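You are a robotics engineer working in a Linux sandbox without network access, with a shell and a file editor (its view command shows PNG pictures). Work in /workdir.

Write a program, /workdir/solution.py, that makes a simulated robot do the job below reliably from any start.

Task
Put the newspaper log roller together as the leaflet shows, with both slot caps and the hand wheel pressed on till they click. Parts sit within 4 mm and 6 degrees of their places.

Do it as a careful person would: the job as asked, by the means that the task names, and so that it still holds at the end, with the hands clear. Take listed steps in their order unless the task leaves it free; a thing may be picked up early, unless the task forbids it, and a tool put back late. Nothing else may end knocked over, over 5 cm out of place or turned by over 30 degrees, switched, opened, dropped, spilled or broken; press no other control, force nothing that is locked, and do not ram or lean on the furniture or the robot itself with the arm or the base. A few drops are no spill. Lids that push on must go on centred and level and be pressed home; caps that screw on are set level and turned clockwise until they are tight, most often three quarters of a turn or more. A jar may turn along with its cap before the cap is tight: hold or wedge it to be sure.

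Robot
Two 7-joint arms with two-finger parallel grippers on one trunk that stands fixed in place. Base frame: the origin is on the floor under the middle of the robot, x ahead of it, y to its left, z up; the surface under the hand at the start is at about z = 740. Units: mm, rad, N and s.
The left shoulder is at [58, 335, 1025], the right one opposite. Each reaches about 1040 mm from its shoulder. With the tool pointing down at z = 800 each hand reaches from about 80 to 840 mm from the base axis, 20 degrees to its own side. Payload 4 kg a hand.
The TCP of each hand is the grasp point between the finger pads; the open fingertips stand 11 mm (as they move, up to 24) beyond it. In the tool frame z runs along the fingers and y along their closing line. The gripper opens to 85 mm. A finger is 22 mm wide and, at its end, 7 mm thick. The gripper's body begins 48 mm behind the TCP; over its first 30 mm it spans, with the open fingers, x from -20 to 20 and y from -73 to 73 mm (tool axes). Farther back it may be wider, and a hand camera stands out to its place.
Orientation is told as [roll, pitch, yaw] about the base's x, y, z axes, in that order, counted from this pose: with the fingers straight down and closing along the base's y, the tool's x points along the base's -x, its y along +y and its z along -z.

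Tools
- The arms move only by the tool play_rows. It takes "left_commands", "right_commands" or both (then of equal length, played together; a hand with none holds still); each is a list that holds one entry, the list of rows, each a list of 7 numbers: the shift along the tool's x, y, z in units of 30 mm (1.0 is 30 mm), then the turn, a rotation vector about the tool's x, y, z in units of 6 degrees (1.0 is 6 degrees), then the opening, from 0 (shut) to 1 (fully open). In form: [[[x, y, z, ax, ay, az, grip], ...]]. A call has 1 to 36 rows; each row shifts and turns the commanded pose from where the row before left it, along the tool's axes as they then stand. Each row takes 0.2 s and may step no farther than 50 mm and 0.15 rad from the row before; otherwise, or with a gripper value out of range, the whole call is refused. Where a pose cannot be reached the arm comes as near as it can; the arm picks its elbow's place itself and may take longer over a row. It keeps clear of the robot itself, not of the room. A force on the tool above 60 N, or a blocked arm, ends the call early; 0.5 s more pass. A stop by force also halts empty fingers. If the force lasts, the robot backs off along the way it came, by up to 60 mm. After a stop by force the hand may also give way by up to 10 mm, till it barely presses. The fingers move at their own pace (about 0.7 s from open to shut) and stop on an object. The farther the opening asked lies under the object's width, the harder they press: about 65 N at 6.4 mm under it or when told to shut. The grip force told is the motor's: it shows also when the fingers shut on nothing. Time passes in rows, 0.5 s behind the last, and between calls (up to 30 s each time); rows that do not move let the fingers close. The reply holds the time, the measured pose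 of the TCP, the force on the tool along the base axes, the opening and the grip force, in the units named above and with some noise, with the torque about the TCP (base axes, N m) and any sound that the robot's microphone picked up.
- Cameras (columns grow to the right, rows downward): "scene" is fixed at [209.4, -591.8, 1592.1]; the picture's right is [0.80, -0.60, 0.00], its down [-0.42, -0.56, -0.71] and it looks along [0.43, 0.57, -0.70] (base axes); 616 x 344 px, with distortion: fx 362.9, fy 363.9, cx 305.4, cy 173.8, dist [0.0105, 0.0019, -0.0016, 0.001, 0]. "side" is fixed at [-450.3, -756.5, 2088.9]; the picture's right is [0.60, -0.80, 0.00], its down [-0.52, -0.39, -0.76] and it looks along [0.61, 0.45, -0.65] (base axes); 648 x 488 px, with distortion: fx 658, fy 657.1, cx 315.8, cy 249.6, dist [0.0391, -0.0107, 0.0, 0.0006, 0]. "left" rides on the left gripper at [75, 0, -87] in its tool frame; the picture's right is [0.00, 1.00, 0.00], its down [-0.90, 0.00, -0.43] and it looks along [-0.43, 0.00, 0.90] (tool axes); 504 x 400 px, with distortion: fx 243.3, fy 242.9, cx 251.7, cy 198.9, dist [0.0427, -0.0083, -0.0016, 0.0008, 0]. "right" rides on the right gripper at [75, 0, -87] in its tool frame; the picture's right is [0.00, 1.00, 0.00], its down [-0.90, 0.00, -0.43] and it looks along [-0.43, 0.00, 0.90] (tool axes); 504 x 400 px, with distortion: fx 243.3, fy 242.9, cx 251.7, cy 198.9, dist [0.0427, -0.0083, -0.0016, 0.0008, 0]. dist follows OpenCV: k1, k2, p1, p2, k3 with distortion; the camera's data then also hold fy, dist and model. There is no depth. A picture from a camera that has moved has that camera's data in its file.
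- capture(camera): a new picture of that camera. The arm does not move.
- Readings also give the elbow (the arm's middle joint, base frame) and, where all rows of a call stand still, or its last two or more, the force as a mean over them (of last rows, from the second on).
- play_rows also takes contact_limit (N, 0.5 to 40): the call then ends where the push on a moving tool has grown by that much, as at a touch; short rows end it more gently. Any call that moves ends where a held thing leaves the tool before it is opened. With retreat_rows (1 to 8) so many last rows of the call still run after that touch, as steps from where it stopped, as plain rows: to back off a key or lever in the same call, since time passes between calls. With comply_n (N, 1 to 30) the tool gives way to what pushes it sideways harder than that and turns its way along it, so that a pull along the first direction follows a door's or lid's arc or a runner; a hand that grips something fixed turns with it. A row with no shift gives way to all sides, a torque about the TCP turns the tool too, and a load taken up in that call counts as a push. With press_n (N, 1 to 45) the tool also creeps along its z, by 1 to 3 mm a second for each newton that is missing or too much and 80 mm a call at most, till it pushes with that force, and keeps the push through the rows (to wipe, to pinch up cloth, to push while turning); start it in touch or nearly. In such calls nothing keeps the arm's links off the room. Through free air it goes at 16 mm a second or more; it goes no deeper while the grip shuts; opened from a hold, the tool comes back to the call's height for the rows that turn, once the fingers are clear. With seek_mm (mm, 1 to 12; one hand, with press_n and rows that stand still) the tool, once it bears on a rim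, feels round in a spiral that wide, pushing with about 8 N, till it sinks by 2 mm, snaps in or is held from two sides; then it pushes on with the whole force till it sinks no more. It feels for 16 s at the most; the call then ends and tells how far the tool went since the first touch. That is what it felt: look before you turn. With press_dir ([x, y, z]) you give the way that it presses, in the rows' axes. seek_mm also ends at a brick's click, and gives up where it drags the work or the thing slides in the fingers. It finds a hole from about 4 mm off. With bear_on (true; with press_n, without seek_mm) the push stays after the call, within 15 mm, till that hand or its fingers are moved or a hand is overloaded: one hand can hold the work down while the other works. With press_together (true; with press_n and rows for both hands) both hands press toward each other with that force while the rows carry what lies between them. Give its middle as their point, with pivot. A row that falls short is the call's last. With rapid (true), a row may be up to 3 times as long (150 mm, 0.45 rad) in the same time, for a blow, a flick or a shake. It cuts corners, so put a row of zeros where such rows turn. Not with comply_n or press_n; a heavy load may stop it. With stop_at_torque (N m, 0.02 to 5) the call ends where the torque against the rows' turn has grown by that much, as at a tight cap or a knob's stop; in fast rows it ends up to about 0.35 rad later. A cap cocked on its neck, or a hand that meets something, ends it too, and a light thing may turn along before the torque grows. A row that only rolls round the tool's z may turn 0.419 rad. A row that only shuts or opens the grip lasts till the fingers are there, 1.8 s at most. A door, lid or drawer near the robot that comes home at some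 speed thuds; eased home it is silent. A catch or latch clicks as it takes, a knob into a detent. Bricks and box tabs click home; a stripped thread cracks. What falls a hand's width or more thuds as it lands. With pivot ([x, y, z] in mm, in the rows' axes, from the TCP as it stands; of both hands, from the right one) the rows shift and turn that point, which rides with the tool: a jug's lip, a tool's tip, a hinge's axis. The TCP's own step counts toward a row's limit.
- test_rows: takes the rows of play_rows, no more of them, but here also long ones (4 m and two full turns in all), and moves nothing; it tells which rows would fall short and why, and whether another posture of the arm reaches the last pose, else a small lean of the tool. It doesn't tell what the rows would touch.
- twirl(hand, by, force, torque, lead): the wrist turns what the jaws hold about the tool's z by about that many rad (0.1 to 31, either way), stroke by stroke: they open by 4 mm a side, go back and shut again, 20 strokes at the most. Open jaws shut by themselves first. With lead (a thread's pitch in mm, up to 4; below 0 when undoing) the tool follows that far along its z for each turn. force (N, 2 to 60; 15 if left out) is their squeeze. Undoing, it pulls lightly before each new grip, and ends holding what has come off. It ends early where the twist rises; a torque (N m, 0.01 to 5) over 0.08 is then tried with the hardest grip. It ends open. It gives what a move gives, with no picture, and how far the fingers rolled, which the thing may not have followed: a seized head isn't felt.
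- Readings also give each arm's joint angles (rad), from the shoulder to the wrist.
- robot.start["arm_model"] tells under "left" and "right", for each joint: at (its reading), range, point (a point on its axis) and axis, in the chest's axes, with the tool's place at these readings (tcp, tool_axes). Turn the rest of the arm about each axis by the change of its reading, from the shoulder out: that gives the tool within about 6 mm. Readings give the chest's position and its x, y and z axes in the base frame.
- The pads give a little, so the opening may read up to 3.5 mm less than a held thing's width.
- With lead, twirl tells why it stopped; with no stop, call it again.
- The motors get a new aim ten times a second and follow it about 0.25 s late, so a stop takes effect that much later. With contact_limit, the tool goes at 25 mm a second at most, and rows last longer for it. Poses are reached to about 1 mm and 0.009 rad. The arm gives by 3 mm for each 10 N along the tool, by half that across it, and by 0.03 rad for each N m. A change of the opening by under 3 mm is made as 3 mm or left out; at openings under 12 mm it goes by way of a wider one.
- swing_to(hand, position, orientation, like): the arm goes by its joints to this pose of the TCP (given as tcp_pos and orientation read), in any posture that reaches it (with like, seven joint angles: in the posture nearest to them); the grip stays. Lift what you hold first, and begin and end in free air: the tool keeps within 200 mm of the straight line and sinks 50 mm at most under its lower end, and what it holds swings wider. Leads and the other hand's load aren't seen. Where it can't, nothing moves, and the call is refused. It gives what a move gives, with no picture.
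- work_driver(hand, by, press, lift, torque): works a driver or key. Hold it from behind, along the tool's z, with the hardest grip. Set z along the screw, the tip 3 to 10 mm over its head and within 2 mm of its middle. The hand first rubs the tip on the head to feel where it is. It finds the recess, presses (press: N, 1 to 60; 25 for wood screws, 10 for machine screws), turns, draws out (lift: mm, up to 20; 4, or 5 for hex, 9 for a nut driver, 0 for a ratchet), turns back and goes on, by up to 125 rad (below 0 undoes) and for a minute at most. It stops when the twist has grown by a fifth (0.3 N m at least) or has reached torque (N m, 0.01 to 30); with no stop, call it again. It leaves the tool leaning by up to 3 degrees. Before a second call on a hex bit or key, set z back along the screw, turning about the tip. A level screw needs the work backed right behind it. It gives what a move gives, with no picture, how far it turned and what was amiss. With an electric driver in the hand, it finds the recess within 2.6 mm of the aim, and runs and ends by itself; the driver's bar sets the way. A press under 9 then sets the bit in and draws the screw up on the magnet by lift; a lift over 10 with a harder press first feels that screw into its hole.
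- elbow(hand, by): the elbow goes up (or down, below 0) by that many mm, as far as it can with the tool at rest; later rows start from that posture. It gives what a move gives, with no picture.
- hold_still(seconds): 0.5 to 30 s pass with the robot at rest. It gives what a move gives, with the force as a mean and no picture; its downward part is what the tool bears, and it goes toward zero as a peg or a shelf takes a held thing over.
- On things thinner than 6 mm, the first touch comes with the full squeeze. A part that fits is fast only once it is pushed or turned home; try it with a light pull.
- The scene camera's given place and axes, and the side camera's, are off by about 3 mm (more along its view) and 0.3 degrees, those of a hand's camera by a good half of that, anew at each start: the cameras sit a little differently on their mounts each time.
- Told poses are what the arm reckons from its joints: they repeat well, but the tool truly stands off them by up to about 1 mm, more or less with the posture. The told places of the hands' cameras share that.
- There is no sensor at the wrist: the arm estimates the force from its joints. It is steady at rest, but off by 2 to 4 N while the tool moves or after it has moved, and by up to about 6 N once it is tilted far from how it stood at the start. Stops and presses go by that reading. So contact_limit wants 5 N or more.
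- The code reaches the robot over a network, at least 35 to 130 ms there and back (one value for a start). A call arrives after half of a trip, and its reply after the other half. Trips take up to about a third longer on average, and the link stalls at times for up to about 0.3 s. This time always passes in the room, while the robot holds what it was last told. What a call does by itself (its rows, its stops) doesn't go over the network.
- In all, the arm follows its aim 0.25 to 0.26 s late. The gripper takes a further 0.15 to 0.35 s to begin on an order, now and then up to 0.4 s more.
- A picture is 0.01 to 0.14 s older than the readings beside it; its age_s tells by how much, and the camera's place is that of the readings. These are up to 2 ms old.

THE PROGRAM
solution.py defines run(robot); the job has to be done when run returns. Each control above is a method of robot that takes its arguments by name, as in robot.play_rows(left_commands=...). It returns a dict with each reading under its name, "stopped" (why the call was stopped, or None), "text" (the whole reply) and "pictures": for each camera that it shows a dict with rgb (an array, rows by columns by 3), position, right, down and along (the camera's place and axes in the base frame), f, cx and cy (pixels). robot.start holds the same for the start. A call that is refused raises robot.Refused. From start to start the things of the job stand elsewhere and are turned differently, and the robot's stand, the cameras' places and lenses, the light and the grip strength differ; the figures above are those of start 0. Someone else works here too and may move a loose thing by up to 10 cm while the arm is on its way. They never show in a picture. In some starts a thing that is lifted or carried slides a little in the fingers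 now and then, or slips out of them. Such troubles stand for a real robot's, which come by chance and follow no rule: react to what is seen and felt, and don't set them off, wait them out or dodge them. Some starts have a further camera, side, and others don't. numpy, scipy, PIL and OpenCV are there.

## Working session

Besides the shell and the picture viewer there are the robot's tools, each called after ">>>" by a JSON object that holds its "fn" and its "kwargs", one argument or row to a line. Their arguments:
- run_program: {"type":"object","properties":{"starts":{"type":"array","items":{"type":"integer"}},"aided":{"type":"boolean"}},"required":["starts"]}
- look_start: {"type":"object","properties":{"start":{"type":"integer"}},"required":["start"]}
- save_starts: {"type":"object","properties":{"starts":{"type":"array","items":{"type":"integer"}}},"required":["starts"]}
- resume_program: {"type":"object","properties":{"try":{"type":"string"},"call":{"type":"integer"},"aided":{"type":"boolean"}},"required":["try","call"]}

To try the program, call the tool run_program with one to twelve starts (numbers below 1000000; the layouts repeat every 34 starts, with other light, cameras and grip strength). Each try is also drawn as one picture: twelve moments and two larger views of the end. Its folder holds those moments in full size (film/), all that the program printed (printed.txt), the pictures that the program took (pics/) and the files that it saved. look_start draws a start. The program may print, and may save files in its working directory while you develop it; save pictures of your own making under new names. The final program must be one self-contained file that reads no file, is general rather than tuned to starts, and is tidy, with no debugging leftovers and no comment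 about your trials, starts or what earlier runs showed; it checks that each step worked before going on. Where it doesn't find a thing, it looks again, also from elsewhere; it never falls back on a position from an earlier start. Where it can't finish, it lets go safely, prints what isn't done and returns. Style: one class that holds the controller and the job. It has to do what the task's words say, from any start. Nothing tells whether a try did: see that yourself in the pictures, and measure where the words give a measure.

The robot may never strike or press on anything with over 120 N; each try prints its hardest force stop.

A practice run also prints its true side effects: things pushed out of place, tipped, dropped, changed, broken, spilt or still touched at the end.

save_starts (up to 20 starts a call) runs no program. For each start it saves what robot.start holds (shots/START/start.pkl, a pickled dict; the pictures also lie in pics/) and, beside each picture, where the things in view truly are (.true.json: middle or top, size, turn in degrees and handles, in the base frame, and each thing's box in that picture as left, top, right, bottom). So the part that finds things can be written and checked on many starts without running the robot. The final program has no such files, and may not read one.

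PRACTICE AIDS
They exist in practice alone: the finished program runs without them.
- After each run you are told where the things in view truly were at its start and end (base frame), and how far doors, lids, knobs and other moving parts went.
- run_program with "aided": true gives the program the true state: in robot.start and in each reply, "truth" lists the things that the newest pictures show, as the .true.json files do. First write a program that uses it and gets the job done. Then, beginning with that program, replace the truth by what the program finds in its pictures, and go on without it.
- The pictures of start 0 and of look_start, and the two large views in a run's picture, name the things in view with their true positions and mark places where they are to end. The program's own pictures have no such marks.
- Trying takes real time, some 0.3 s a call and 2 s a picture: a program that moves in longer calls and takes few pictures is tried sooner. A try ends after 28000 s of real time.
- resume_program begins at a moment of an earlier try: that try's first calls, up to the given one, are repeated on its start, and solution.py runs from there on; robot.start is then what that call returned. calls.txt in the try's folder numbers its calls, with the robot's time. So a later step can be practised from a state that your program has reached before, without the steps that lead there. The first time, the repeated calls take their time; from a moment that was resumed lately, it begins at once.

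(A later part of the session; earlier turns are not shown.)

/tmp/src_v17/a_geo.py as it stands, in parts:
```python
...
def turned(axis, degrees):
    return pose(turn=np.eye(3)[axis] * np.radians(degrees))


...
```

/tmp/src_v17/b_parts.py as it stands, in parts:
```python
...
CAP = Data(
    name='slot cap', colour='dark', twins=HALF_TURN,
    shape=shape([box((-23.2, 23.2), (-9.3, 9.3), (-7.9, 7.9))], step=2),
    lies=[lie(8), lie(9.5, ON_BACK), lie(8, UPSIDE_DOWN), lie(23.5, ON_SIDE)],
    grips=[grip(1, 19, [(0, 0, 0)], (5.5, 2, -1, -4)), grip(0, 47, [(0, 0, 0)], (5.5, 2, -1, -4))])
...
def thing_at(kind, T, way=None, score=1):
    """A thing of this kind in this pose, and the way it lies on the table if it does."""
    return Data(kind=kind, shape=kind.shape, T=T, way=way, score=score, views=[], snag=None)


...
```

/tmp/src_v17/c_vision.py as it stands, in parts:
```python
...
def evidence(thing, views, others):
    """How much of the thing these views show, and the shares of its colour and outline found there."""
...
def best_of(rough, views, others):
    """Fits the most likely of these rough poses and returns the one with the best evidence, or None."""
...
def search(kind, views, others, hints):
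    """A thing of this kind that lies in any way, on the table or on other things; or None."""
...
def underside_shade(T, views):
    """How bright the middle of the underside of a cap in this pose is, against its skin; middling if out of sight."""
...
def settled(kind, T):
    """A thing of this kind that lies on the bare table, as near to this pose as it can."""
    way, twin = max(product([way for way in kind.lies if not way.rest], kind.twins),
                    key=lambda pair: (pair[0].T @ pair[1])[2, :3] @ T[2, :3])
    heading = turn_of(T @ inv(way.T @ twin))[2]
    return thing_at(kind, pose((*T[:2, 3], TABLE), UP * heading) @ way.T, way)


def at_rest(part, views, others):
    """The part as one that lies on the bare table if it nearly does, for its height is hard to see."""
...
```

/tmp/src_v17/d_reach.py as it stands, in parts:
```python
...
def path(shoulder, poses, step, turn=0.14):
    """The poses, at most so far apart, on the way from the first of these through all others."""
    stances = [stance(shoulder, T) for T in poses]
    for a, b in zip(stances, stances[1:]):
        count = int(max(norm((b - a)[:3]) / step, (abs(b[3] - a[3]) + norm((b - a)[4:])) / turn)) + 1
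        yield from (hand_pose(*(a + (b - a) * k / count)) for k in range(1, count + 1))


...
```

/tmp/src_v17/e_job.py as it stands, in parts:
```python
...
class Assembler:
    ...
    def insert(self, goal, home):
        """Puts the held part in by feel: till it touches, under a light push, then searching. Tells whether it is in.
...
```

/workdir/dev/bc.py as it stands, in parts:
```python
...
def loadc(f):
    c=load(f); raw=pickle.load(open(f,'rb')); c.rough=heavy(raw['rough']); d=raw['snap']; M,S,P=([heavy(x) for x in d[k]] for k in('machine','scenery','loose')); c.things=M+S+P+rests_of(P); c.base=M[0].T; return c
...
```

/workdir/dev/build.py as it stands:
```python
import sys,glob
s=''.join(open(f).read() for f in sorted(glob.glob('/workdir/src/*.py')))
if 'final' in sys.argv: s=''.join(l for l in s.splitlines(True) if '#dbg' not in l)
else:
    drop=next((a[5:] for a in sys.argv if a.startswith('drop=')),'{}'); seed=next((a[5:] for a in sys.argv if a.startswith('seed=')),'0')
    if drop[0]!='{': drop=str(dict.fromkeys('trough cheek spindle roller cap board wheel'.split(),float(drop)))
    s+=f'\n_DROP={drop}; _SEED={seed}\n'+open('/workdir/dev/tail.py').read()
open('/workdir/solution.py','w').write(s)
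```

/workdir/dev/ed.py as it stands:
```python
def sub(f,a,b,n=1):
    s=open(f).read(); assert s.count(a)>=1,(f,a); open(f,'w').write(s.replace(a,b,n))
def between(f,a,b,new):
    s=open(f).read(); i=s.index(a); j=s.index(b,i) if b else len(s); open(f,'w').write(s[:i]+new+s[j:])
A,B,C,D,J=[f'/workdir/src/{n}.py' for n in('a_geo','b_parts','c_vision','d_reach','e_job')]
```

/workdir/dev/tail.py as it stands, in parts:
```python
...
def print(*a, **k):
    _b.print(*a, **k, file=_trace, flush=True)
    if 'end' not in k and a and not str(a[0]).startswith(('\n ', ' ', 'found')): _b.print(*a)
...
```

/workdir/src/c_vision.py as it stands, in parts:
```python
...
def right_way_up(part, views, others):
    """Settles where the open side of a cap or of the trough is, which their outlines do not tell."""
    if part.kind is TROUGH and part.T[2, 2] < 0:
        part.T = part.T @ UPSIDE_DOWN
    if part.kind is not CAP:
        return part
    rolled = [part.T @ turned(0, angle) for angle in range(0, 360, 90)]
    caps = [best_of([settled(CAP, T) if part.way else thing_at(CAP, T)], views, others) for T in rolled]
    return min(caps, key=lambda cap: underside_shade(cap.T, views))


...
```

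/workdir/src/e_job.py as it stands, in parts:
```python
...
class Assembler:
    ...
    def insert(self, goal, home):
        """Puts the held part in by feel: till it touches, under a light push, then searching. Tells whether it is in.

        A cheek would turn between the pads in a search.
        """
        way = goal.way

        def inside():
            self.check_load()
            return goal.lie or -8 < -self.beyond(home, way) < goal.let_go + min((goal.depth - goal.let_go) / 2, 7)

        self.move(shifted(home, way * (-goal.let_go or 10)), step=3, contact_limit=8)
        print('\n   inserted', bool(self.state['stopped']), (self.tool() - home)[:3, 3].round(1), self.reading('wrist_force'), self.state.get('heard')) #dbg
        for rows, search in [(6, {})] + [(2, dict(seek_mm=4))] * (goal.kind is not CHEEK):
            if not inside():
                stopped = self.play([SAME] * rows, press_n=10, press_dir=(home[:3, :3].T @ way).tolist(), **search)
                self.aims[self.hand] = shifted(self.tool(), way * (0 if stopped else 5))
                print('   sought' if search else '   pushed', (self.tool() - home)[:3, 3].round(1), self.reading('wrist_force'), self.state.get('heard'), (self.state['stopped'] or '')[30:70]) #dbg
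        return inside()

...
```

View /workdir/view/a.png

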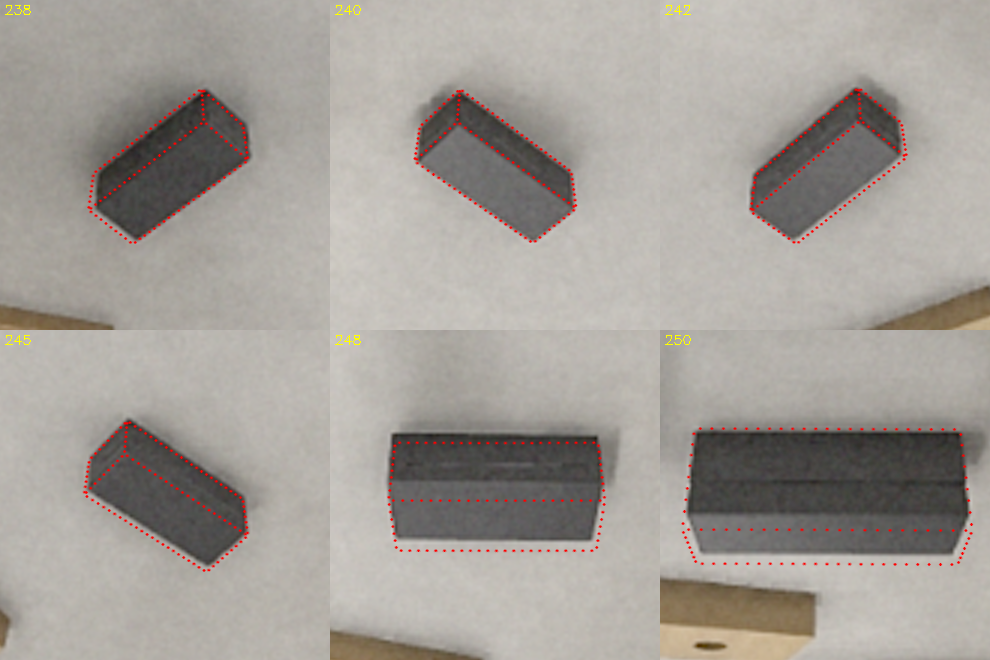

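```bash
cd /workdir; cat dev/c2.py; cat dev/mkc.py; ls closes | wc -l; ls closes | grep -i cap | head -50; sed -n '/^def fitted/,/^def find(/p' src/c_vision.py
```

```text
# attitude of fallen caps
from s0 import *
for r in sorted(r for a in sys.argv[1:] for r in glob.glob(f'runs/{a}*')):
  S=list(snaps(r,lambda d:d['by']=='close_up' and d['loose'] and d['loose'][-1].get('kind')=='slot cap' and 'slot cap' in (d.get('fallen') or {})))
  for i in range(0,len(S)-3,4):
    s=S[i]; p=s.loose[-1]; t=true_of(s,CAP,p.T); V=[q.view for q in S[i:i+4]]
    p=best_of([p],V,s.machine); caps=[best_of([settled(CAP,p.T@turned(0,a)) if p.way else thing_at(CAP,p.T@turned(0,a))],V,s.machine) for a in range(0,360,90)]
    q=right_way_up(p,V,s.machine)
    print(r[5:],s.call,t['centre'],t['tilt'],'->',q.T[:3,3],round(np.degrees(np.arccos(q.T[2,2]))),[f'{underside_shade(c.T,V):.2f}/{c.score:.2f}' for c in caps])
# collects the four close-ups of a fallen part into closes/
from s0 import *
import os
os.makedirs('closes',exist_ok=True)
for r in sorted(r for a in sys.argv[1:] for r in glob.glob(f'runs/{a}*')):
    try: D=tape(r+'/snap.pkl'); G=[n for n in range(1,len(D)-3) if all(d['by']=='close_up' for d in D[n:n+4]) and (D[n-1]['by']!='close_up')]; L=G and log(r)
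    except Exception as e: continue
    done=[]
    for n in G:
        d=D[n]; p=d['loose'][-1]; kind=KINDS[p['kind']]
        truth={(t['name'],tuple(t['centre'])):t for k in range(n,n+4) for t in L[D[k]['call']][2].get('truth') or []}
        c=[t for t in truth.values() if t['name']==kind.name and norm(middle(kind,p['T'])-t['centre'])<60]
        if not c: continue
        t=min(c,key=lambda t:norm(middle(kind,p['T'])-t['centre'])); key=(t['name'],tuple(np.round(np.array(t['centre'])/6)))
        if done.count(key)>=2: continue
        done.append(key)
        views=[dict(p=L[q['call']][2]['pictures'][q['hand']],hand=q['hand'],st={a:b for a,b in next(x[2] for x in L[q['call']::-1] if 't' in x[2]).items() if a not in('pictures','truth','arm_model')},mount=q['mounts'][q['hand']]) for q in D[n:n+4]]
        pickle.dump(dict(views=views,snap={**d,'loose':d['loose'][:-1]},rough=p,truth=t,all=list(truth.values())),open(f"closes/{r[5:]}_{d['call']}_{kind.name.split()[1]}.pkl",'wb'))
120
023_start32_166_cap.pkl
024_start22_256_cap.pkl
024_start22_318_cap.pkl
024_start22_432_cap.pkl
024_start22_477_cap.pkl
025_start19_258_cap.pkl
025_start21_443_cap.pkl
025_start21_519_cap.pkl
025_start22_292_cap.pkl
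025_start22_368_cap.pkl
025_start3_371_cap.pkl
025_start3_466_cap.pkl
027_start39_306_cap.pkl
027_start39_405_cap.pkl
027_start39_484_cap.pkl
027_start42_356_cap.pkl
027_start42_396_cap.pkl
027_start64_213_cap.pkl
028_start54_369_cap.pkl
029_start108_262_cap.pkl
def fitted(guess, views, others):
    """Fits a rough pose to these views and notes its score; a thing that leans on something keeps the views."""
    others = others + rests_of([guess])
    fit([(view, guess) for view in views], [lying(guess)], others, 10)
    proof = evidence(guess, views, others)
    guess.score = proof.score * proof.seen / (proof.seen + 0.2) * (1 if guess.way is guess.kind.lies[0] else 0.85)
    guess.views = [] if guess.way else views
    return guess


def slid(shaft, views, others, flips=(SAME,)):
    """The shaft moved along its axis, and in the best of these attitudes, to where its ends show best."""
    options = [thing_at(shaft.kind, shaft.T @ pose((0, y, 0)) @ flip, shaft.way)
               for y, flip in product(range(-32, 33, 2), flips)]
    others = others + rests_of([shaft])
    return max(options, key=lambda option: evidence(option, views, others).score - apart(option.T, shaft.T)[0] / 1000)


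def best_of(rough, views, others):
    """Fits the most likely of these rough poses and returns the one with the best evidence, or None."""
    tried, best = [], None
    for guess in sorted(rough, key=lambda g: -g.score):
        if any(way is guess.way and np.less(mismatch(guess.kind, T, guess.T), (7, 10)).all() for way, T in tried):
            continue
        tried.append((guess.way, guess.T))
        best = better(best, fitted(guess, views, others))
        if len(tried) == 12 or best.score > 0.78:
            break
    if best and best.kind in SHAFTS:
        best = better(best, fitted(slid(best, views, others, HALF_TURN), views, others))
    return best


def centred(spindle, rough, views, others):
    """The best of a spindle's rough fit and of close fits beside its old pose: its highlight draws a wide fit aside."""
    options = [thing_at(SPINDLE, spindle.T @ pose((aside, 0, 0)), spindle.way) for aside in range(-6, 7, 2)]

    def scored(option):
        around = others + rests_of([option])
        outline = np.mean([overlap(view, option, around) for view in views])
        option.score, option.views = evidence(option, views, around).score + max(outline, 0) / 3, rough.views
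        return option

    def closely_fitted(option):
        fit([(view, option) for view in views], [lying(option)], others + rests_of([option]), 2.5)
        return scored(option)

    best = better(*map(closely_fitted, options))
    return better(scored(rough), best, closely_fitted(slid(best, views, others)))


def seen_again(part, views, others):
    """The part as these views show it, if it lies about where it did; else None."""
    seen = best_of([thing_at(part.kind, part.T, part.way)], views, others)
    locate([(view, seen) for view in views], lying(seen, 1 + seen.shape.extent / 40, 0.7), others + rests_of([seen]))
    seen.score = evidence(seen, views, others + rests_of([seen])).score
    if part.kind is SPINDLE:
        seen = centred(part, seen, views, others)
    return seen if seen.score > SURE else None


def better(*things):
    return max(filter(None, things), key=lambda thing: thing.score, default=None)


def find(kind, views, others, hints=(), lies=None, least=LIKELY):
```

```bash
cd /workdir; export OMP_NUM_THREADS=1 OPENBLAS_NUM_THREADS=1; python3 dev/mkc.py 033 034 035 036 04 05; ls closes | grep -c cap; cat dev/bc.py
```

```text
48
# benchmark of the close-up stage of the search for a fallen part
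from bf import *
def loadc(f):
    c=load(f); raw=pickle.load(open(f,'rb')); c.rough=heavy(raw['rough']); d=raw['snap']; M,S,P=([heavy(x) for x in d[k]] for k in('machine','scenery','loose')); c.things=M+S+P+rests_of(P); c.base=M[0].T; return c
def one(f):
    c=loadc(f); t0=time.process_time(); kind=c.kind
    b=s0.search(kind,c.V,c.things,[thing_at(kind,c.rough.T,c.rough.way)])
    if b: b=s0.right_way_up(s0.at_rest(b,c.V,c.things),c.V,c.things)
    e=norm(middle(kind,b.T)-c.t['centre']) if b else 999
    return f[7:-4],c.t['centre'],c.t['tilt'],e,b.score if b else 0,time.process_time()-t0
if __name__=='__main__':
    cv2.setNumThreads(1)
    F=sorted(f for a in (sys.argv[1:] or ['']) for f in glob.glob(f'closes/*{a}*'))
    R=mp.Pool(2).map(one,F,1)
    for r in R:
        if r[3]>3.5 or r[4]<.6 or len(F)<12: print('%s %s t%s err %.1f score %.2f cpu %.1f'%r)
    print(len(R),'ok',sum(r[3]<=3.5 for r in R),'mean score %.3f cpu %.1f'%(np.mean([r[4] for r in R]),np.mean([r[5] for r in R])))
```

```bash
cd /workdir; export OMP_NUM_THREADS=1 OPENBLAS_NUM_THREADS=1; cat > dev/c3.py <<'EOF'
# fallen caps: shade and edge score of the four attitudes
from bc import *
def one(f):
    c=loadc(f); kind=c.kind
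    b=s0.search(kind,c.V,c.things,[thing_at(kind,c.rough.T,c.rough.way)])
    if not b: return f,c.t,None
    p=s0.at_rest(b,c.V,c.things)
    caps=[s0.best_of([settled(CAP,T) if p.way else thing_at(CAP,T)],c.V,c.things) for T in [p.T@turned(0,a) for a in range(0,360,90)]]
    return f,c.t,[(round(np.degrees(np.arccos(np.clip(q.T[2,2],-1,1)))),s0.underside_shade(q.T,c.V),s0.evidence(q,c.V,c.things).score,q.T,bool(q.way)) for q in caps]
if __name__=='__main__':
    cv2.setNumThreads(1)
    R=mp.Pool(2).map(one,sorted(glob.glob('closes/*cap*')),1); pickle.dump(R,open('/tmp/c3.pkl','wb'))
    for f,t,o in R:
        if o is None: print(f,None); continue
        k=int(np.argmin([q[1] for q in o]))
        print(f[7:-8].ljust(18),t['centre'][2],str(t['tilt']).rjust(3),'T' if o[0][4] else '-',' '.join(f"{'*' if i==k else ' '}{q[0]:3d}:{q[1]:.2f}/{q[2]:.2f}" for i,q in enumerate(o)))
EOF
python3 dev/c3.py
```

```text
023_start32_166    748.0   0 T *  0:0.63/0.75   90:1.05/0.63  180:0.96/0.76   90:0.75/0.63
024_start22_256    748.0   0 T *  0:0.63/0.72   90:1.01/0.48  180:0.93/0.72   90:0.81/0.48
024_start22_318    749.0  90 T    0:0.63/0.76   90:0.81/0.89  180:0.90/0.75 * 90:0.21/0.89
024_start22_432    749.0  90 T    0:0.63/0.70   90:0.82/0.71  180:0.92/0.71 * 90:0.22/0.72
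024_start22_477    749.0  90 T    0:0.63/0.72   90:0.89/0.70  180:0.94/0.70 * 90:0.61/0.68
025_start19_258    749.0  90 T    0:0.63/0.75 * 90:0.19/0.91  180:1.01/0.75   90:1.29/0.92
025_start21_443    748.0   0 T *  0:0.63/0.91   90:0.87/0.47  180:0.98/0.92   90:0.96/0.44
025_start21_519    748.0   0 T *  0:0.63/0.83   90:0.86/0.44  180:0.97/0.84   90:0.83/0.45
025_start22_292    749.0  90 T   90:1.00/0.65  180:0.96/0.70 * 90:0.20/0.65    0:0.63/0.68
025_start22_368    749.0  90 T    0:0.63/0.64   90:0.93/0.65  180:0.95/0.65 * 90:0.10/0.66
025_start3_371     749.0  90 T * 90:0.07/0.88  180:0.96/0.73   90:0.84/0.88    0:0.63/0.75
025_start3_466     748.0   0 T *  0:0.63/0.98   90:0.80/0.65  180:0.94/0.98   90:0.82/0.65
027_start39_306    758.0  27 T *  0:0.63/0.69   90:0.93/0.60  180:0.73/0.67   90:0.90/0.59
027_start39_405    880.0  16 -  164:0.97/0.87   90:0.81/0.80 * 16:0.63/0.87   90:0.64/0.80
027_start39_484    748.0   0 T *  0:0.63/0.86   90:0.72/0.54  180:0.96/0.86   90:0.85/0.53
027_start42_356    748.0   0 T *  0:0.63/0.97   90:0.80/0.63  180:0.98/0.98   90:0.79/0.63
027_start42_396    748.0   0 T *  0:0.63/0.96   90:0.72/0.59  180:0.97/0.96   90:0.86/0.58
027_start64_213    748.0   0 T *  0:0.63/0.89   90:0.85/0.63  180:0.97/0.90   90:0.67/0.63
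028_start54_369    748.0   0 T *  0:0.63/0.85   90:1.07/0.52  180:0.97/0.84   90:0.75/0.52
029_start108_262   748.0   0 T *  0:0.63/1.00   90:0.81/0.69  180:0.98/1.00   90:0.82/0.70
033_start124_196   748.0   0 T  180:0.96/0.74   90:0.95/0.53 *  0:0.63/0.74   90:1.02/0.53
033_start130_263   749.0  90 T    0:0.63/0.61   90:0.92/0.66  180:0.93/0.59 * 90:0.12/0.66
033_start130_313   749.0  90 T    0:0.63/0.60   90:0.90/0.66  180:0.94/0.62 * 90:0.11/0.67
033_start130_360   748.0   0 T  180:0.99/0.72   90:0.93/0.50 *  0:0.63/0.73   90:0.82/0.50
034_start133_206   748.0   0 T *  0:0.63/1.00   90:0.69/0.68  180:0.96/1.00   90:0.87/0.67
034_start137_396   748.0   0 T *  0:0.63/0.78   90:0.82/0.46  180:0.97/0.78   90:0.79/0.46
035_start149_174   748.0   0 T *  0:0.63/0.97   90:0.71/0.56  180:0.95/0.96   90:0.90/0.56
036_start151_276   749.0  90 T    0:0.63/0.63 * 90:0.11/0.55  180:0.98/0.63   90:0.98/0.55
036_start151_348   760.0   0 - *  2:0.63/0.69   91:0.72/0.62  178:0.96/0.67   89:0.69/0.62
036_start152_286   748.0   0 T *  0:0.63/0.96   90:0.89/0.54  180:0.97/0.96   90:0.71/0.54
036_start153_400   749.0  90 T    0:0.63/0.84 * 90:0.14/0.80  180:0.99/0.85   90:0.77/0.79
036_start153_488   749.0  90 T    0:0.63/0.93   90:0.96/0.77  180:0.93/0.93 * 90:0.06/0.76
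036_start154_311   748.0   0 T *  0:0.63/0.92   90:0.92/0.56  180:0.93/0.92   90:0.84/0.57
036_start154_354   748.0   0 T *  0:0.63/1.00   90:0.84/0.75  180:1.00/1.00   90:0.83/0.75
036_start156_265   748.0 180 T    0:0.63/0.99   90:1.45/0.56 *180:0.37/0.99   90:1.46/0.57
036_start157_532   748.0 180 T    0:0.63/0.60   90:2.22/0.44 *180:0.18/0.61   90:1.51/0.46
036_start158_298   748.0   0 T *  0:0.63/0.79   90:0.78/0.65  180:0.94/0.78   90:1.00/0.65
036_start158_346   748.0   0 T *  0:0.63/0.85   90:0.82/0.62  180:0.94/0.85   90:0.98/0.62
040_start167_190   749.0  90 T    0:0.63/0.76   90:1.00/0.81  180:0.89/0.78 * 90:0.04/0.81
040_start167_232   749.0  90 T    0:0.63/0.76   90:1.18/0.86  180:0.92/0.76 * 90:0.06/0.86
042_start169_166   748.0   0 T *  0:0.63/0.77   90:0.81/0.64  180:0.95/0.77   90:0.86/0.64
043_start172_232   748.0   0 T *  0:0.63/0.94   90:0.89/0.54  180:0.96/0.94   90:0.82/0.54
043_start180_285   748.0   0 T  180:0.93/0.76   90:0.99/0.34 *  0:0.63/0.76   90:0.75/0.32
043_start185_234   748.0   0 T *  0:0.63/0.77   90:0.76/0.48  180:0.97/0.78   90:0.76/0.48
044_start191_167   748.0   0 T *  0:0.63/0.97   90:0.89/0.60  180:0.94/0.97   90:0.97/0.61
053_start237_238   748.0   0 T    0:0.63/1.00   90:1.01/0.52  180:0.98/1.00 * 90:0.61/0.51
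053_start237_320   887.0  90 -   89:0.98/0.92  172:0.92/0.83 * 91:0.15/0.92    8:0.63/0.83
053_start241_239   748.0   0 T *  0:0.63/0.91   90:0.87/0.58  180:0.97/0.92   90:0.84/0.59
```

```bash
cd /workdir; cat > /tmp/e1.py <<'EOF'
import sys; sys.path.insert(0,'/workdir/dev')
from ed import *
sub(C,"key=lambda cap: underside_shade(cap.T, views))","key=lambda cap: underside_shade(cap.T, views) - cap.score / 2)")
sub(C,"which their outlines do not tell.","which their outlines hardly tell.")
sub(J,"for rows, search in [(6, {})]","for rows, search in [(10, {})]")
EOF
python3 /tmp/e1.py; python3 dev/build.py
```

```text
(no output)
```

>>> {"fn": "run_program", "kwargs": {
  "starts": [244,245,246,247,248,249,250,251,252,253],
  "aided": true
}}

```text
start 244: the program ran to its end; ended at 475 s after 266 calls; force stops 0; side effects: none; picture: runs/054_start244/film.png
truly, at the start (base frame, mm): side cheek middle [609.0, 444.0, 808.0], turned -88.0 degrees; side cheek middle [611.0, 392.0, 808.0], turned -88.0 degrees; water trough middle [682.0, 227.0, 754.0], turned 6.0 degrees; feed board middle [667.0, 300.0, 746.0], turned 0.0 degrees; winding spindle middle [606.0, -215.0, 759.0], turned -96.0 degrees; pressure roller middle [587.0, -270.0, 764.0], turned -96.0 degrees; slot cap middle [499.0, 256.0, 748.0], turned 9.0 degrees; slot cap middle [388.0, 382.0, 748.0], turned 122.0 degrees; hand wheel middle [678.0, -374.0, 772.0], turned 8.0 degrees; cheek holder middle [610.0, 418.0, 753.0], turned -88.0 degrees; shaft rest middle [590.0, -242.0, 752.0], turned -96.0 degrees
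truly, at the end (base frame, mm): side cheek middle [640.0, 112.0, 818.0], turned -90.0 degrees; side cheek middle [640.0, -112.0, 818.0], turned -90.0 degrees; water trough middle [640.0, 0.0, 772.0], turned -90.0 degrees; feed board middle [580.0, 0.0, 809.0], turned -90.0 degrees; winding spindle middle [640.0, -13.0, 820.0], turned -180.0 degrees; pressure roller middle [640.0, 0.0, 846.0], turned 0.0 degrees; slot cap middle [640.0, -112.0, 876.0], turned -90.0 degrees; slot cap middle [640.0, 112.0, 876.0], turned 90.0 degrees; hand wheel middle [640.0, -150.0, 820.0], turned 0.0 degrees; cheek holder middle [610.0, 418.0, 753.0], turned -88.0 degrees
The log roller is put together.
cpu 61.2 calls 267 pictures 61 MB 231

start 245: the program ran to its end; ended at 480 s after 258 calls; force stops 0; side effects: none; picture: runs/054_start245/film.png
truly, at the start (base frame, mm): side cheek middle [769.0, 529.0, 808.0], turned -102.0 degrees; side cheek middle [759.0, 478.0, 808.0], turned -102.0 degrees; water trough middle [553.0, 284.0, 754.0], turned -175.0 degrees; feed board middle [656.0, 392.0, 746.0], turned -6.0 degrees; winding spindle middle [549.0, -113.0, 759.0], turned -81.0 degrees; pressure roller middle [545.0, -170.0, 764.0], turned -81.0 degrees; slot cap middle [603.0, 487.0, 748.0], turned -134.0 degrees; slot cap middle [626.0, 608.0, 748.0], turned 111.0 degrees; hand wheel middle [529.0, -305.0, 772.0], turned 28.0 degrees; shaft rest middle [541.0, -143.0, 752.0], turned -81.0 degrees; cheek holder middle [764.0, 504.0, 753.0], turned -102.0 degrees; wheel rest middle [533.0, -311.0, 749.0], turned -62.0 degrees
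truly, at the end (base frame, mm): side cheek middle [640.0, 212.0, 818.0], turned -90.0 degrees; side cheek middle [640.0, -12.0, 818.0], turned -90.0 degrees; water trough middle [640.0, 100.0, 772.0], turned 90.0 degrees; feed board middle [580.0, 100.0, 809.0], turned -90.0 degrees; winding spindle middle [639.0, 87.0, 820.0], turned 180.0 degrees; pressure roller middle [639.0, 100.0, 846.0], turned 180.0 degrees; slot cap middle [640.0, -12.0, 876.0], turned -90.0 degrees; slot cap middle [640.0, 213.0, 876.0], turned 90.0 degrees; hand wheel middle [639.0, -50.0, 820.0], turned 0.0 degrees; wheel rest middle [534.0, -310.0, 749.0], turned -62.0 degrees
The log roller is put together.
cpu 59.5 calls 259 pictures 58 MB 232

start 246: the program ran to its end; ended at 507 s after 262 calls; force stops 0; side effects: none; picture: runs/054_start246/film.png
truly, at the start (base frame, mm): side cheek middle [646.0, 525.0, 808.0], turned -86.0 degrees; side cheek middle [649.0, 473.0, 808.0], turned -86.0 degrees; water trough middle [458.0, 279.0, 754.0], turned -150.0 degrees; feed board middle [631.0, 389.0, 746.0], turned 0.0 degrees; winding spindle middle [656.0, -105.0, 759.0], turned -82.0 degrees; pressure roller middle [651.0, -162.0, 764.0], turned -82.0 degrees; slot cap middle [771.0, 318.0, 748.0], turned 19.0 degrees; slot cap middle [532.0, 530.0, 748.0], turned 81.0 degrees; hand wheel middle [551.0, -282.0, 772.0], turned -9.0 degrees; cheek holder middle [648.0, 499.0, 753.0], turned -86.0 degrees; shaft rest middle [647.0, -134.0, 752.0], turned -82.0 degrees; wheel rest middle [550.0, -289.0, 749.0], turned -99.0 degrees
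truly, at the end (base frame, mm): side cheek middle [640.0, 212.0, 818.0], turned -90.0 degrees; side cheek middle [640.0, -12.0, 818.0], turned -90.0 degrees; water trough middle [640.0, 99.0, 772.0], turned 90.0 degrees; feed board middle [580.0, 100.0, 809.0], turned -90.0 degrees; winding spindle middle [640.0, 87.0, 820.0], turned -180.0 degrees; pressure roller middle [641.0, 99.0, 846.0], turned 0.0 degrees; slot cap middle [640.0, -12.0, 876.0], turned 90.0 degrees; slot cap middle [640.0, 212.0, 876.0], turned 90.0 degrees; hand wheel middle [641.0, -50.0, 820.0], turned 0.0 degrees; cheek holder middle [648.0, 499.0, 753.0], turned -86.0 degrees
The log roller is put together.
cpu 59.8 calls 263 pictures 58 MB 231

start 247: the program ran to its end; ended at 593 s after 313 calls; force stops 0; side effects: none; picture: runs/054_start247/film.png
truly, at the start (base frame, mm): side cheek middle [691.0, 362.0, 808.0], turned -84.0 degrees; side cheek middle [696.0, 310.0, 808.0], turned -84.0 degrees; water trough middle [454.0, -69.0, 754.0], turned 70.0 degrees; feed board middle [355.0, 114.0, 746.0], turned 94.0 degrees; winding spindle middle [546.0, -327.0, 759.0], turned -96.0 degrees; pressure roller middle [528.0, -381.0, 764.0], turned -96.0 degrees; slot cap middle [465.0, 347.0, 748.0], turned 14.0 degrees; slot cap middle [697.0, 241.0, 748.0], turned -19.0 degrees; hand wheel middle [735.0, -419.0, 772.0], turned -4.0 degrees; shaft rest middle [531.0, -353.0, 752.0], turned -96.0 degrees; cheek holder middle [694.0, 336.0, 753.0], turned -84.0 degrees
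truly, at the end (base frame, mm): side cheek middle [640.0, 13.0, 818.0], turned -90.0 degrees; side cheek middle [640.0, -212.0, 818.0], turned -90.0 degrees; water trough middle [640.0, -99.0, 772.0], turned 90.0 degrees; feed board middle [580.0, -99.0, 809.0], turned 90.0 degrees; winding spindle middle [641.0, -114.0, 820.0], turned 180.0 degrees; pressure roller middle [640.0, -100.0, 846.0], turned 0.0 degrees; slot cap middle [640.0, -212.0, 876.0], turned -90.0 degrees; slot cap middle [640.0, 13.0, 876.0], turned -90.0 degrees; hand wheel middle [641.0, -251.0, 820.0], turned 0.0 degrees; shaft rest middle [531.0, -354.0, 752.0], turned -96.0 degrees
the water trough is no longer where it was; looking again
The log roller is put together.
cpu 66.2 calls 314 pictures 75 MB 233

start 248: the program ran to its end; ended at 527 s after 280 calls; force stops 0; side effects: none; picture: runs/054_start248/film.png
truly, at the start (base frame, mm): side cheek middle [734.0, 444.0, 808.0], turned -76.0 degrees; side cheek middle [746.0, 394.0, 808.0], turned -76.0 degrees; water trough middle [499.0, 172.0, 754.0], turned -169.0 degrees; feed board middle [508.0, 431.0, 746.0], turned 11.0 degrees; winding spindle middle [709.0, -217.0, 759.0], turned -96.0 degrees; pressure roller middle [690.0, -272.0, 764.0], turned -96.0 degrees; slot cap middle [518.0, -82.0, 748.0], turned -113.0 degrees; slot cap middle [504.0, 264.0, 748.0], turned 90.0 degrees; hand wheel middle [738.0, -397.0, 772.0], turned 30.0 degrees
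truly, at the end (base frame, mm): side cheek middle [690.0, 112.0, 818.0], turned -90.0 degrees; side cheek middle [690.0, -112.0, 818.0], turned -90.0 degrees; water trough middle [691.0, 0.0, 772.0], turned 90.0 degrees; feed board middle [630.0, 0.0, 809.0], turned -90.0 degrees; winding spindle middle [690.0, -12.0, 820.0], turned -180.0 degrees; pressure roller middle [690.0, 1.0, 846.0], turned 0.0 degrees; slot cap middle [690.0, -112.0, 876.0], turned -90.0 degrees; slot cap middle [690.0, 112.0, 876.0], turned 90.0 degrees; hand wheel middle [691.0, -149.0, 820.0], turned 0.0 degrees
The log roller is put together.
cpu 66.7 calls 281 pictures 63 MB 231

start 249: the program ran to its end; ended at 482 s after 260 calls; force stops 0; side effects: none; picture: runs/054_start249/film.png
truly, at the start (base frame, mm): side cheek middle [723.0, 485.0, 808.0], turned -68.0 degrees; side cheek middle [742.0, 437.0, 808.0], turned -68.0 degrees; water trough middle [598.0, 262.0, 754.0], turned 14.0 degrees; feed board middle [656.0, 348.0, 746.0], turned -2.0 degrees; winding spindle middle [597.0, -147.0, 759.0], turned -96.0 degrees; pressure roller middle [579.0, -202.0, 764.0], turned -96.0 degrees; slot cap middle [435.0, 52.0, 748.0], turned 176.0 degrees; slot cap middle [621.0, 469.0, 748.0], turned -44.0 degrees; hand wheel middle [694.0, -288.0, 772.0], turned 23.0 degrees; shaft rest middle [582.0, -174.0, 752.0], turned -96.0 degrees; wheel rest middle [696.0, -294.0, 749.0], turned -67.0 degrees
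truly, at the end (base frame, mm): side cheek middle [640.0, 162.0, 818.0], turned -90.0 degrees; side cheek middle [640.0, -62.0, 818.0], turned -90.0 degrees; water trough middle [640.0, 51.0, 772.0], turned -90.0 degrees; feed board middle [580.0, 50.0, 809.0], turned -90.0 degrees; winding spindle middle [640.0, 36.0, 820.0], turned -180.0 degrees; pressure roller middle [640.0, 50.0, 846.0], turned 0.0 degrees; slot cap middle [640.0, -62.0, 876.0], turned 90.0 degrees; slot cap middle [640.0, 163.0, 876.0], turned -90.0 degrees; hand wheel middle [640.0, -101.0, 820.0], turned 0.0 degrees
The log roller is put together.
cpu 65.2 calls 261 pictures 58 MB 234

start 250: the program ran to its end; ended at 562 s after 299 calls; force stops 0; side effects: none; picture: runs/054_start250/film.png
truly, at the start (base frame, mm): side cheek middle [734.0, 427.0, 808.0], turned -108.0 degrees; side cheek middle [719.0, 378.0, 808.0], turned -108.0 degrees; water trough middle [759.0, 104.0, 754.0], turned -94.0 degrees; feed board middle [581.0, 430.0, 746.0], turned -112.0 degrees; winding spindle middle [589.0, -219.0, 759.0], turned -84.0 degrees; pressure roller middle [582.0, -276.0, 764.0], turned -84.0 degrees; slot cap middle [665.0, 256.0, 748.0], turned -160.0 degrees; slot cap middle [434.0, 351.0, 748.0], turned 153.0 degrees; hand wheel middle [674.0, -386.0, 772.0], turned 28.0 degrees; shaft rest middle [579.0, -248.0, 752.0], turned -84.0 degrees; cheek holder middle [727.0, 403.0, 753.0], turned -108.0 degrees
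truly, at the end (base frame, mm): side cheek middle [640.0, 112.0, 818.0], turned -90.0 degrees; side cheek middle [640.0, -112.0, 818.0], turned -90.0 degrees; water trough middle [640.0, 0.0, 772.0], turned -90.0 degrees; feed board middle [580.0, 0.0, 809.0], turned 90.0 degrees; winding spindle middle [639.0, -13.0, 820.0], turned -180.0 degrees; pressure roller middle [640.0, 1.0, 846.0], turned 0.0 degrees; slot cap middle [640.0, -112.0, 876.0], turned -90.0 degrees; slot cap middle [640.0, 112.0, 876.0], turned 90.0 degrees; hand wheel middle [640.0, -150.0, 820.0], turned 0.0 degrees
the water trough has left the fingers; looking again
The log roller is put together.
cpu 72.1 calls 300 pictures 74 MB 240

start 251: the program ran to its end; ended at 609 s after 316 calls; force stops 0; side effects: none; picture: runs/054_start251/film.png
truly, at the start (base frame, mm): side cheek middle [703.0, 381.0, 808.0], turned -82.0 degrees; side cheek middle [710.0, 329.0, 808.0], turned -82.0 degrees; water trough middle [686.0, 191.0, 754.0], turned -14.0 degrees; feed board middle [810.0, 360.0, 746.0], turned -81.0 degrees; winding spindle middle [647.0, -260.0, 759.0], turned -104.0 degrees; pressure roller middle [621.0, -312.0, 764.0], turned -104.0 degrees; slot cap middle [541.0, 63.0, 748.0], turned 36.0 degrees; slot cap middle [548.0, 349.0, 748.0], turned 112.0 degrees; hand wheel middle [629.0, -445.0, 772.0], turned 1.0 degrees; shaft rest middle [628.0, -284.0, 752.0], turned -104.0 degrees; wheel rest middle [629.0, -452.0, 749.0], turned -89.0 degrees
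truly, at the end (base frame, mm): side cheek middle [690.0, 62.0, 818.0], turned -90.0 degrees; side cheek middle [690.0, -162.0, 818.0], turned -90.0 degrees; water trough middle [690.0, -49.0, 772.0], turned -90.0 degrees; feed board middle [630.0, -50.0, 809.0], turned -90.0 degrees; winding spindle middle [689.0, -63.0, 820.0], turned 180.0 degrees; pressure roller middle [689.0, -50.0, 847.0], turned 0.0 degrees; slot cap middle [690.0, -162.0, 876.0], turned -90.0 degrees; slot cap middle [690.0, 62.0, 876.0], turned 90.0 degrees; hand wheel middle [689.0, -200.0, 820.0], turned 0.0 degrees; wheel rest middle [629.0, -452.0, 749.0], turned -89.0 degrees
the hand wheel has left the fingers; looking again
The log roller is put together.
cpu 73.9 calls 317 pictures 78 MB 274

start 252: the program ran to its end; ended at 705 s after 377 calls; force stops 0; side effects: none; picture: runs/054_start252/film.png
truly, at the start (base frame, mm): side cheek middle [811.0, 423.0, 808.0], turned -84.0 degrees; side cheek middle [816.0, 372.0, 808.0], turned -84.0 degrees; water trough middle [575.0, 223.0, 754.0], turned 179.0 degrees; feed board middle [510.0, 507.0, 746.0], turned -8.0 degrees; winding spindle middle [615.0, -220.0, 759.0], turned -102.0 degrees; pressure roller middle [591.0, -272.0, 764.0], turned -102.0 degrees; slot cap middle [758.0, 160.0, 748.0], turned 142.0 degrees; slot cap middle [616.0, 351.0, 748.0], turned 11.0 degrees; hand wheel middle [617.0, -416.0, 772.0], turned -10.0 degrees; shaft rest middle [597.0, -244.0, 752.0], turned -102.0 degrees; wheel rest middle [616.0, -423.0, 749.0], turned -100.0 degrees
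truly, at the end (base frame, mm): side cheek middle [640.0, 112.0, 818.0], turned -90.0 degrees; side cheek middle [640.0, -112.0, 818.0], turned -90.0 degrees; water trough middle [639.0, 0.0, 772.0], turned 90.0 degrees; feed board middle [580.0, 0.0, 809.0], turned -90.0 degrees; winding spindle middle [640.0, -13.0, 820.0], turned 180.0 degrees; pressure roller middle [639.0, 1.0, 846.0], turned 0.0 degrees; slot cap middle [640.0, -112.0, 876.0], turned 90.0 degrees; slot cap middle [640.0, 112.0, 876.0], turned 90.0 degrees; hand wheel middle [639.0, -150.0, 820.0], turned 0.0 degrees; wheel rest middle [615.0, -423.0, 749.0], turned -100.0 degrees
the feed board has left the fingers; looking again
the feed board has left the fingers; looking again
The log roller is put together.
cpu 54.2 calls 378 pictures 99 MB 236

start 253: the program ran to its end; ended at 566 s after 295 calls; force stops 0; side effects: none; picture: runs/054_start253/film.png
truly, at the start (base frame, mm): side cheek middle [729.0, 466.0, 808.0], turned -90.0 degrees; side cheek middle [729.0, 414.0, 808.0], turned -90.0 degrees; water trough middle [852.0, 394.0, 754.0], turned -85.0 degrees; feed board middle [679.0, 316.0, 746.0], turned -26.0 degrees; winding spindle middle [684.0, -155.0, 759.0], turned -81.0 degrees; pressure roller middle [679.0, -212.0, 764.0], turned -81.0 degrees; slot cap middle [594.0, 449.0, 748.0], turned 58.0 degrees; slot cap middle [559.0, 521.0, 748.0], turned -112.0 degrees; hand wheel middle [590.0, -342.0, 772.0], turned -18.0 degrees; shaft rest middle [675.0, -184.0, 752.0], turned -81.0 degrees
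truly, at the end (base frame, mm): side cheek middle [690.0, 162.0, 818.0], turned -90.0 degrees; side cheek middle [690.0, -62.0, 818.0], turned -90.0 degrees; water trough middle [690.0, 50.0, 772.0], turned -90.0 degrees; feed board middle [630.0, 50.0, 809.0], turned -90.0 degrees; winding spindle middle [690.0, 36.0, 820.0], turned -180.0 degrees; pressure roller middle [689.0, 49.0, 846.0], turned 0.0 degrees; slot cap middle [690.0, -62.0, 876.0], turned 90.0 degrees; slot cap middle [690.0, 162.0, 876.0], turned -90.0 degrees; hand wheel middle [690.0, -101.0, 820.0], turned 0.0 degrees; wheel rest middle [588.0, -349.0, 749.0], turned -108.0 degrees
the slot cap is no longer where it was; looking again
The log roller is put together.
cpu 62.5 calls 296 pictures 70 MB 231
```

```bash
cd /workdir; cp -r src /tmp/src_v18; python3 dev/build.py drop="{'trough':.25,'cheek':.25,'spindle':.4,'roller':.4,'cap':.4,'board':.25,'wheel':.4,'hcap':.15,'hcheek':.15,'hspindle':.15,'hroller':.15}" seed=5
```

```text
(no output)
```

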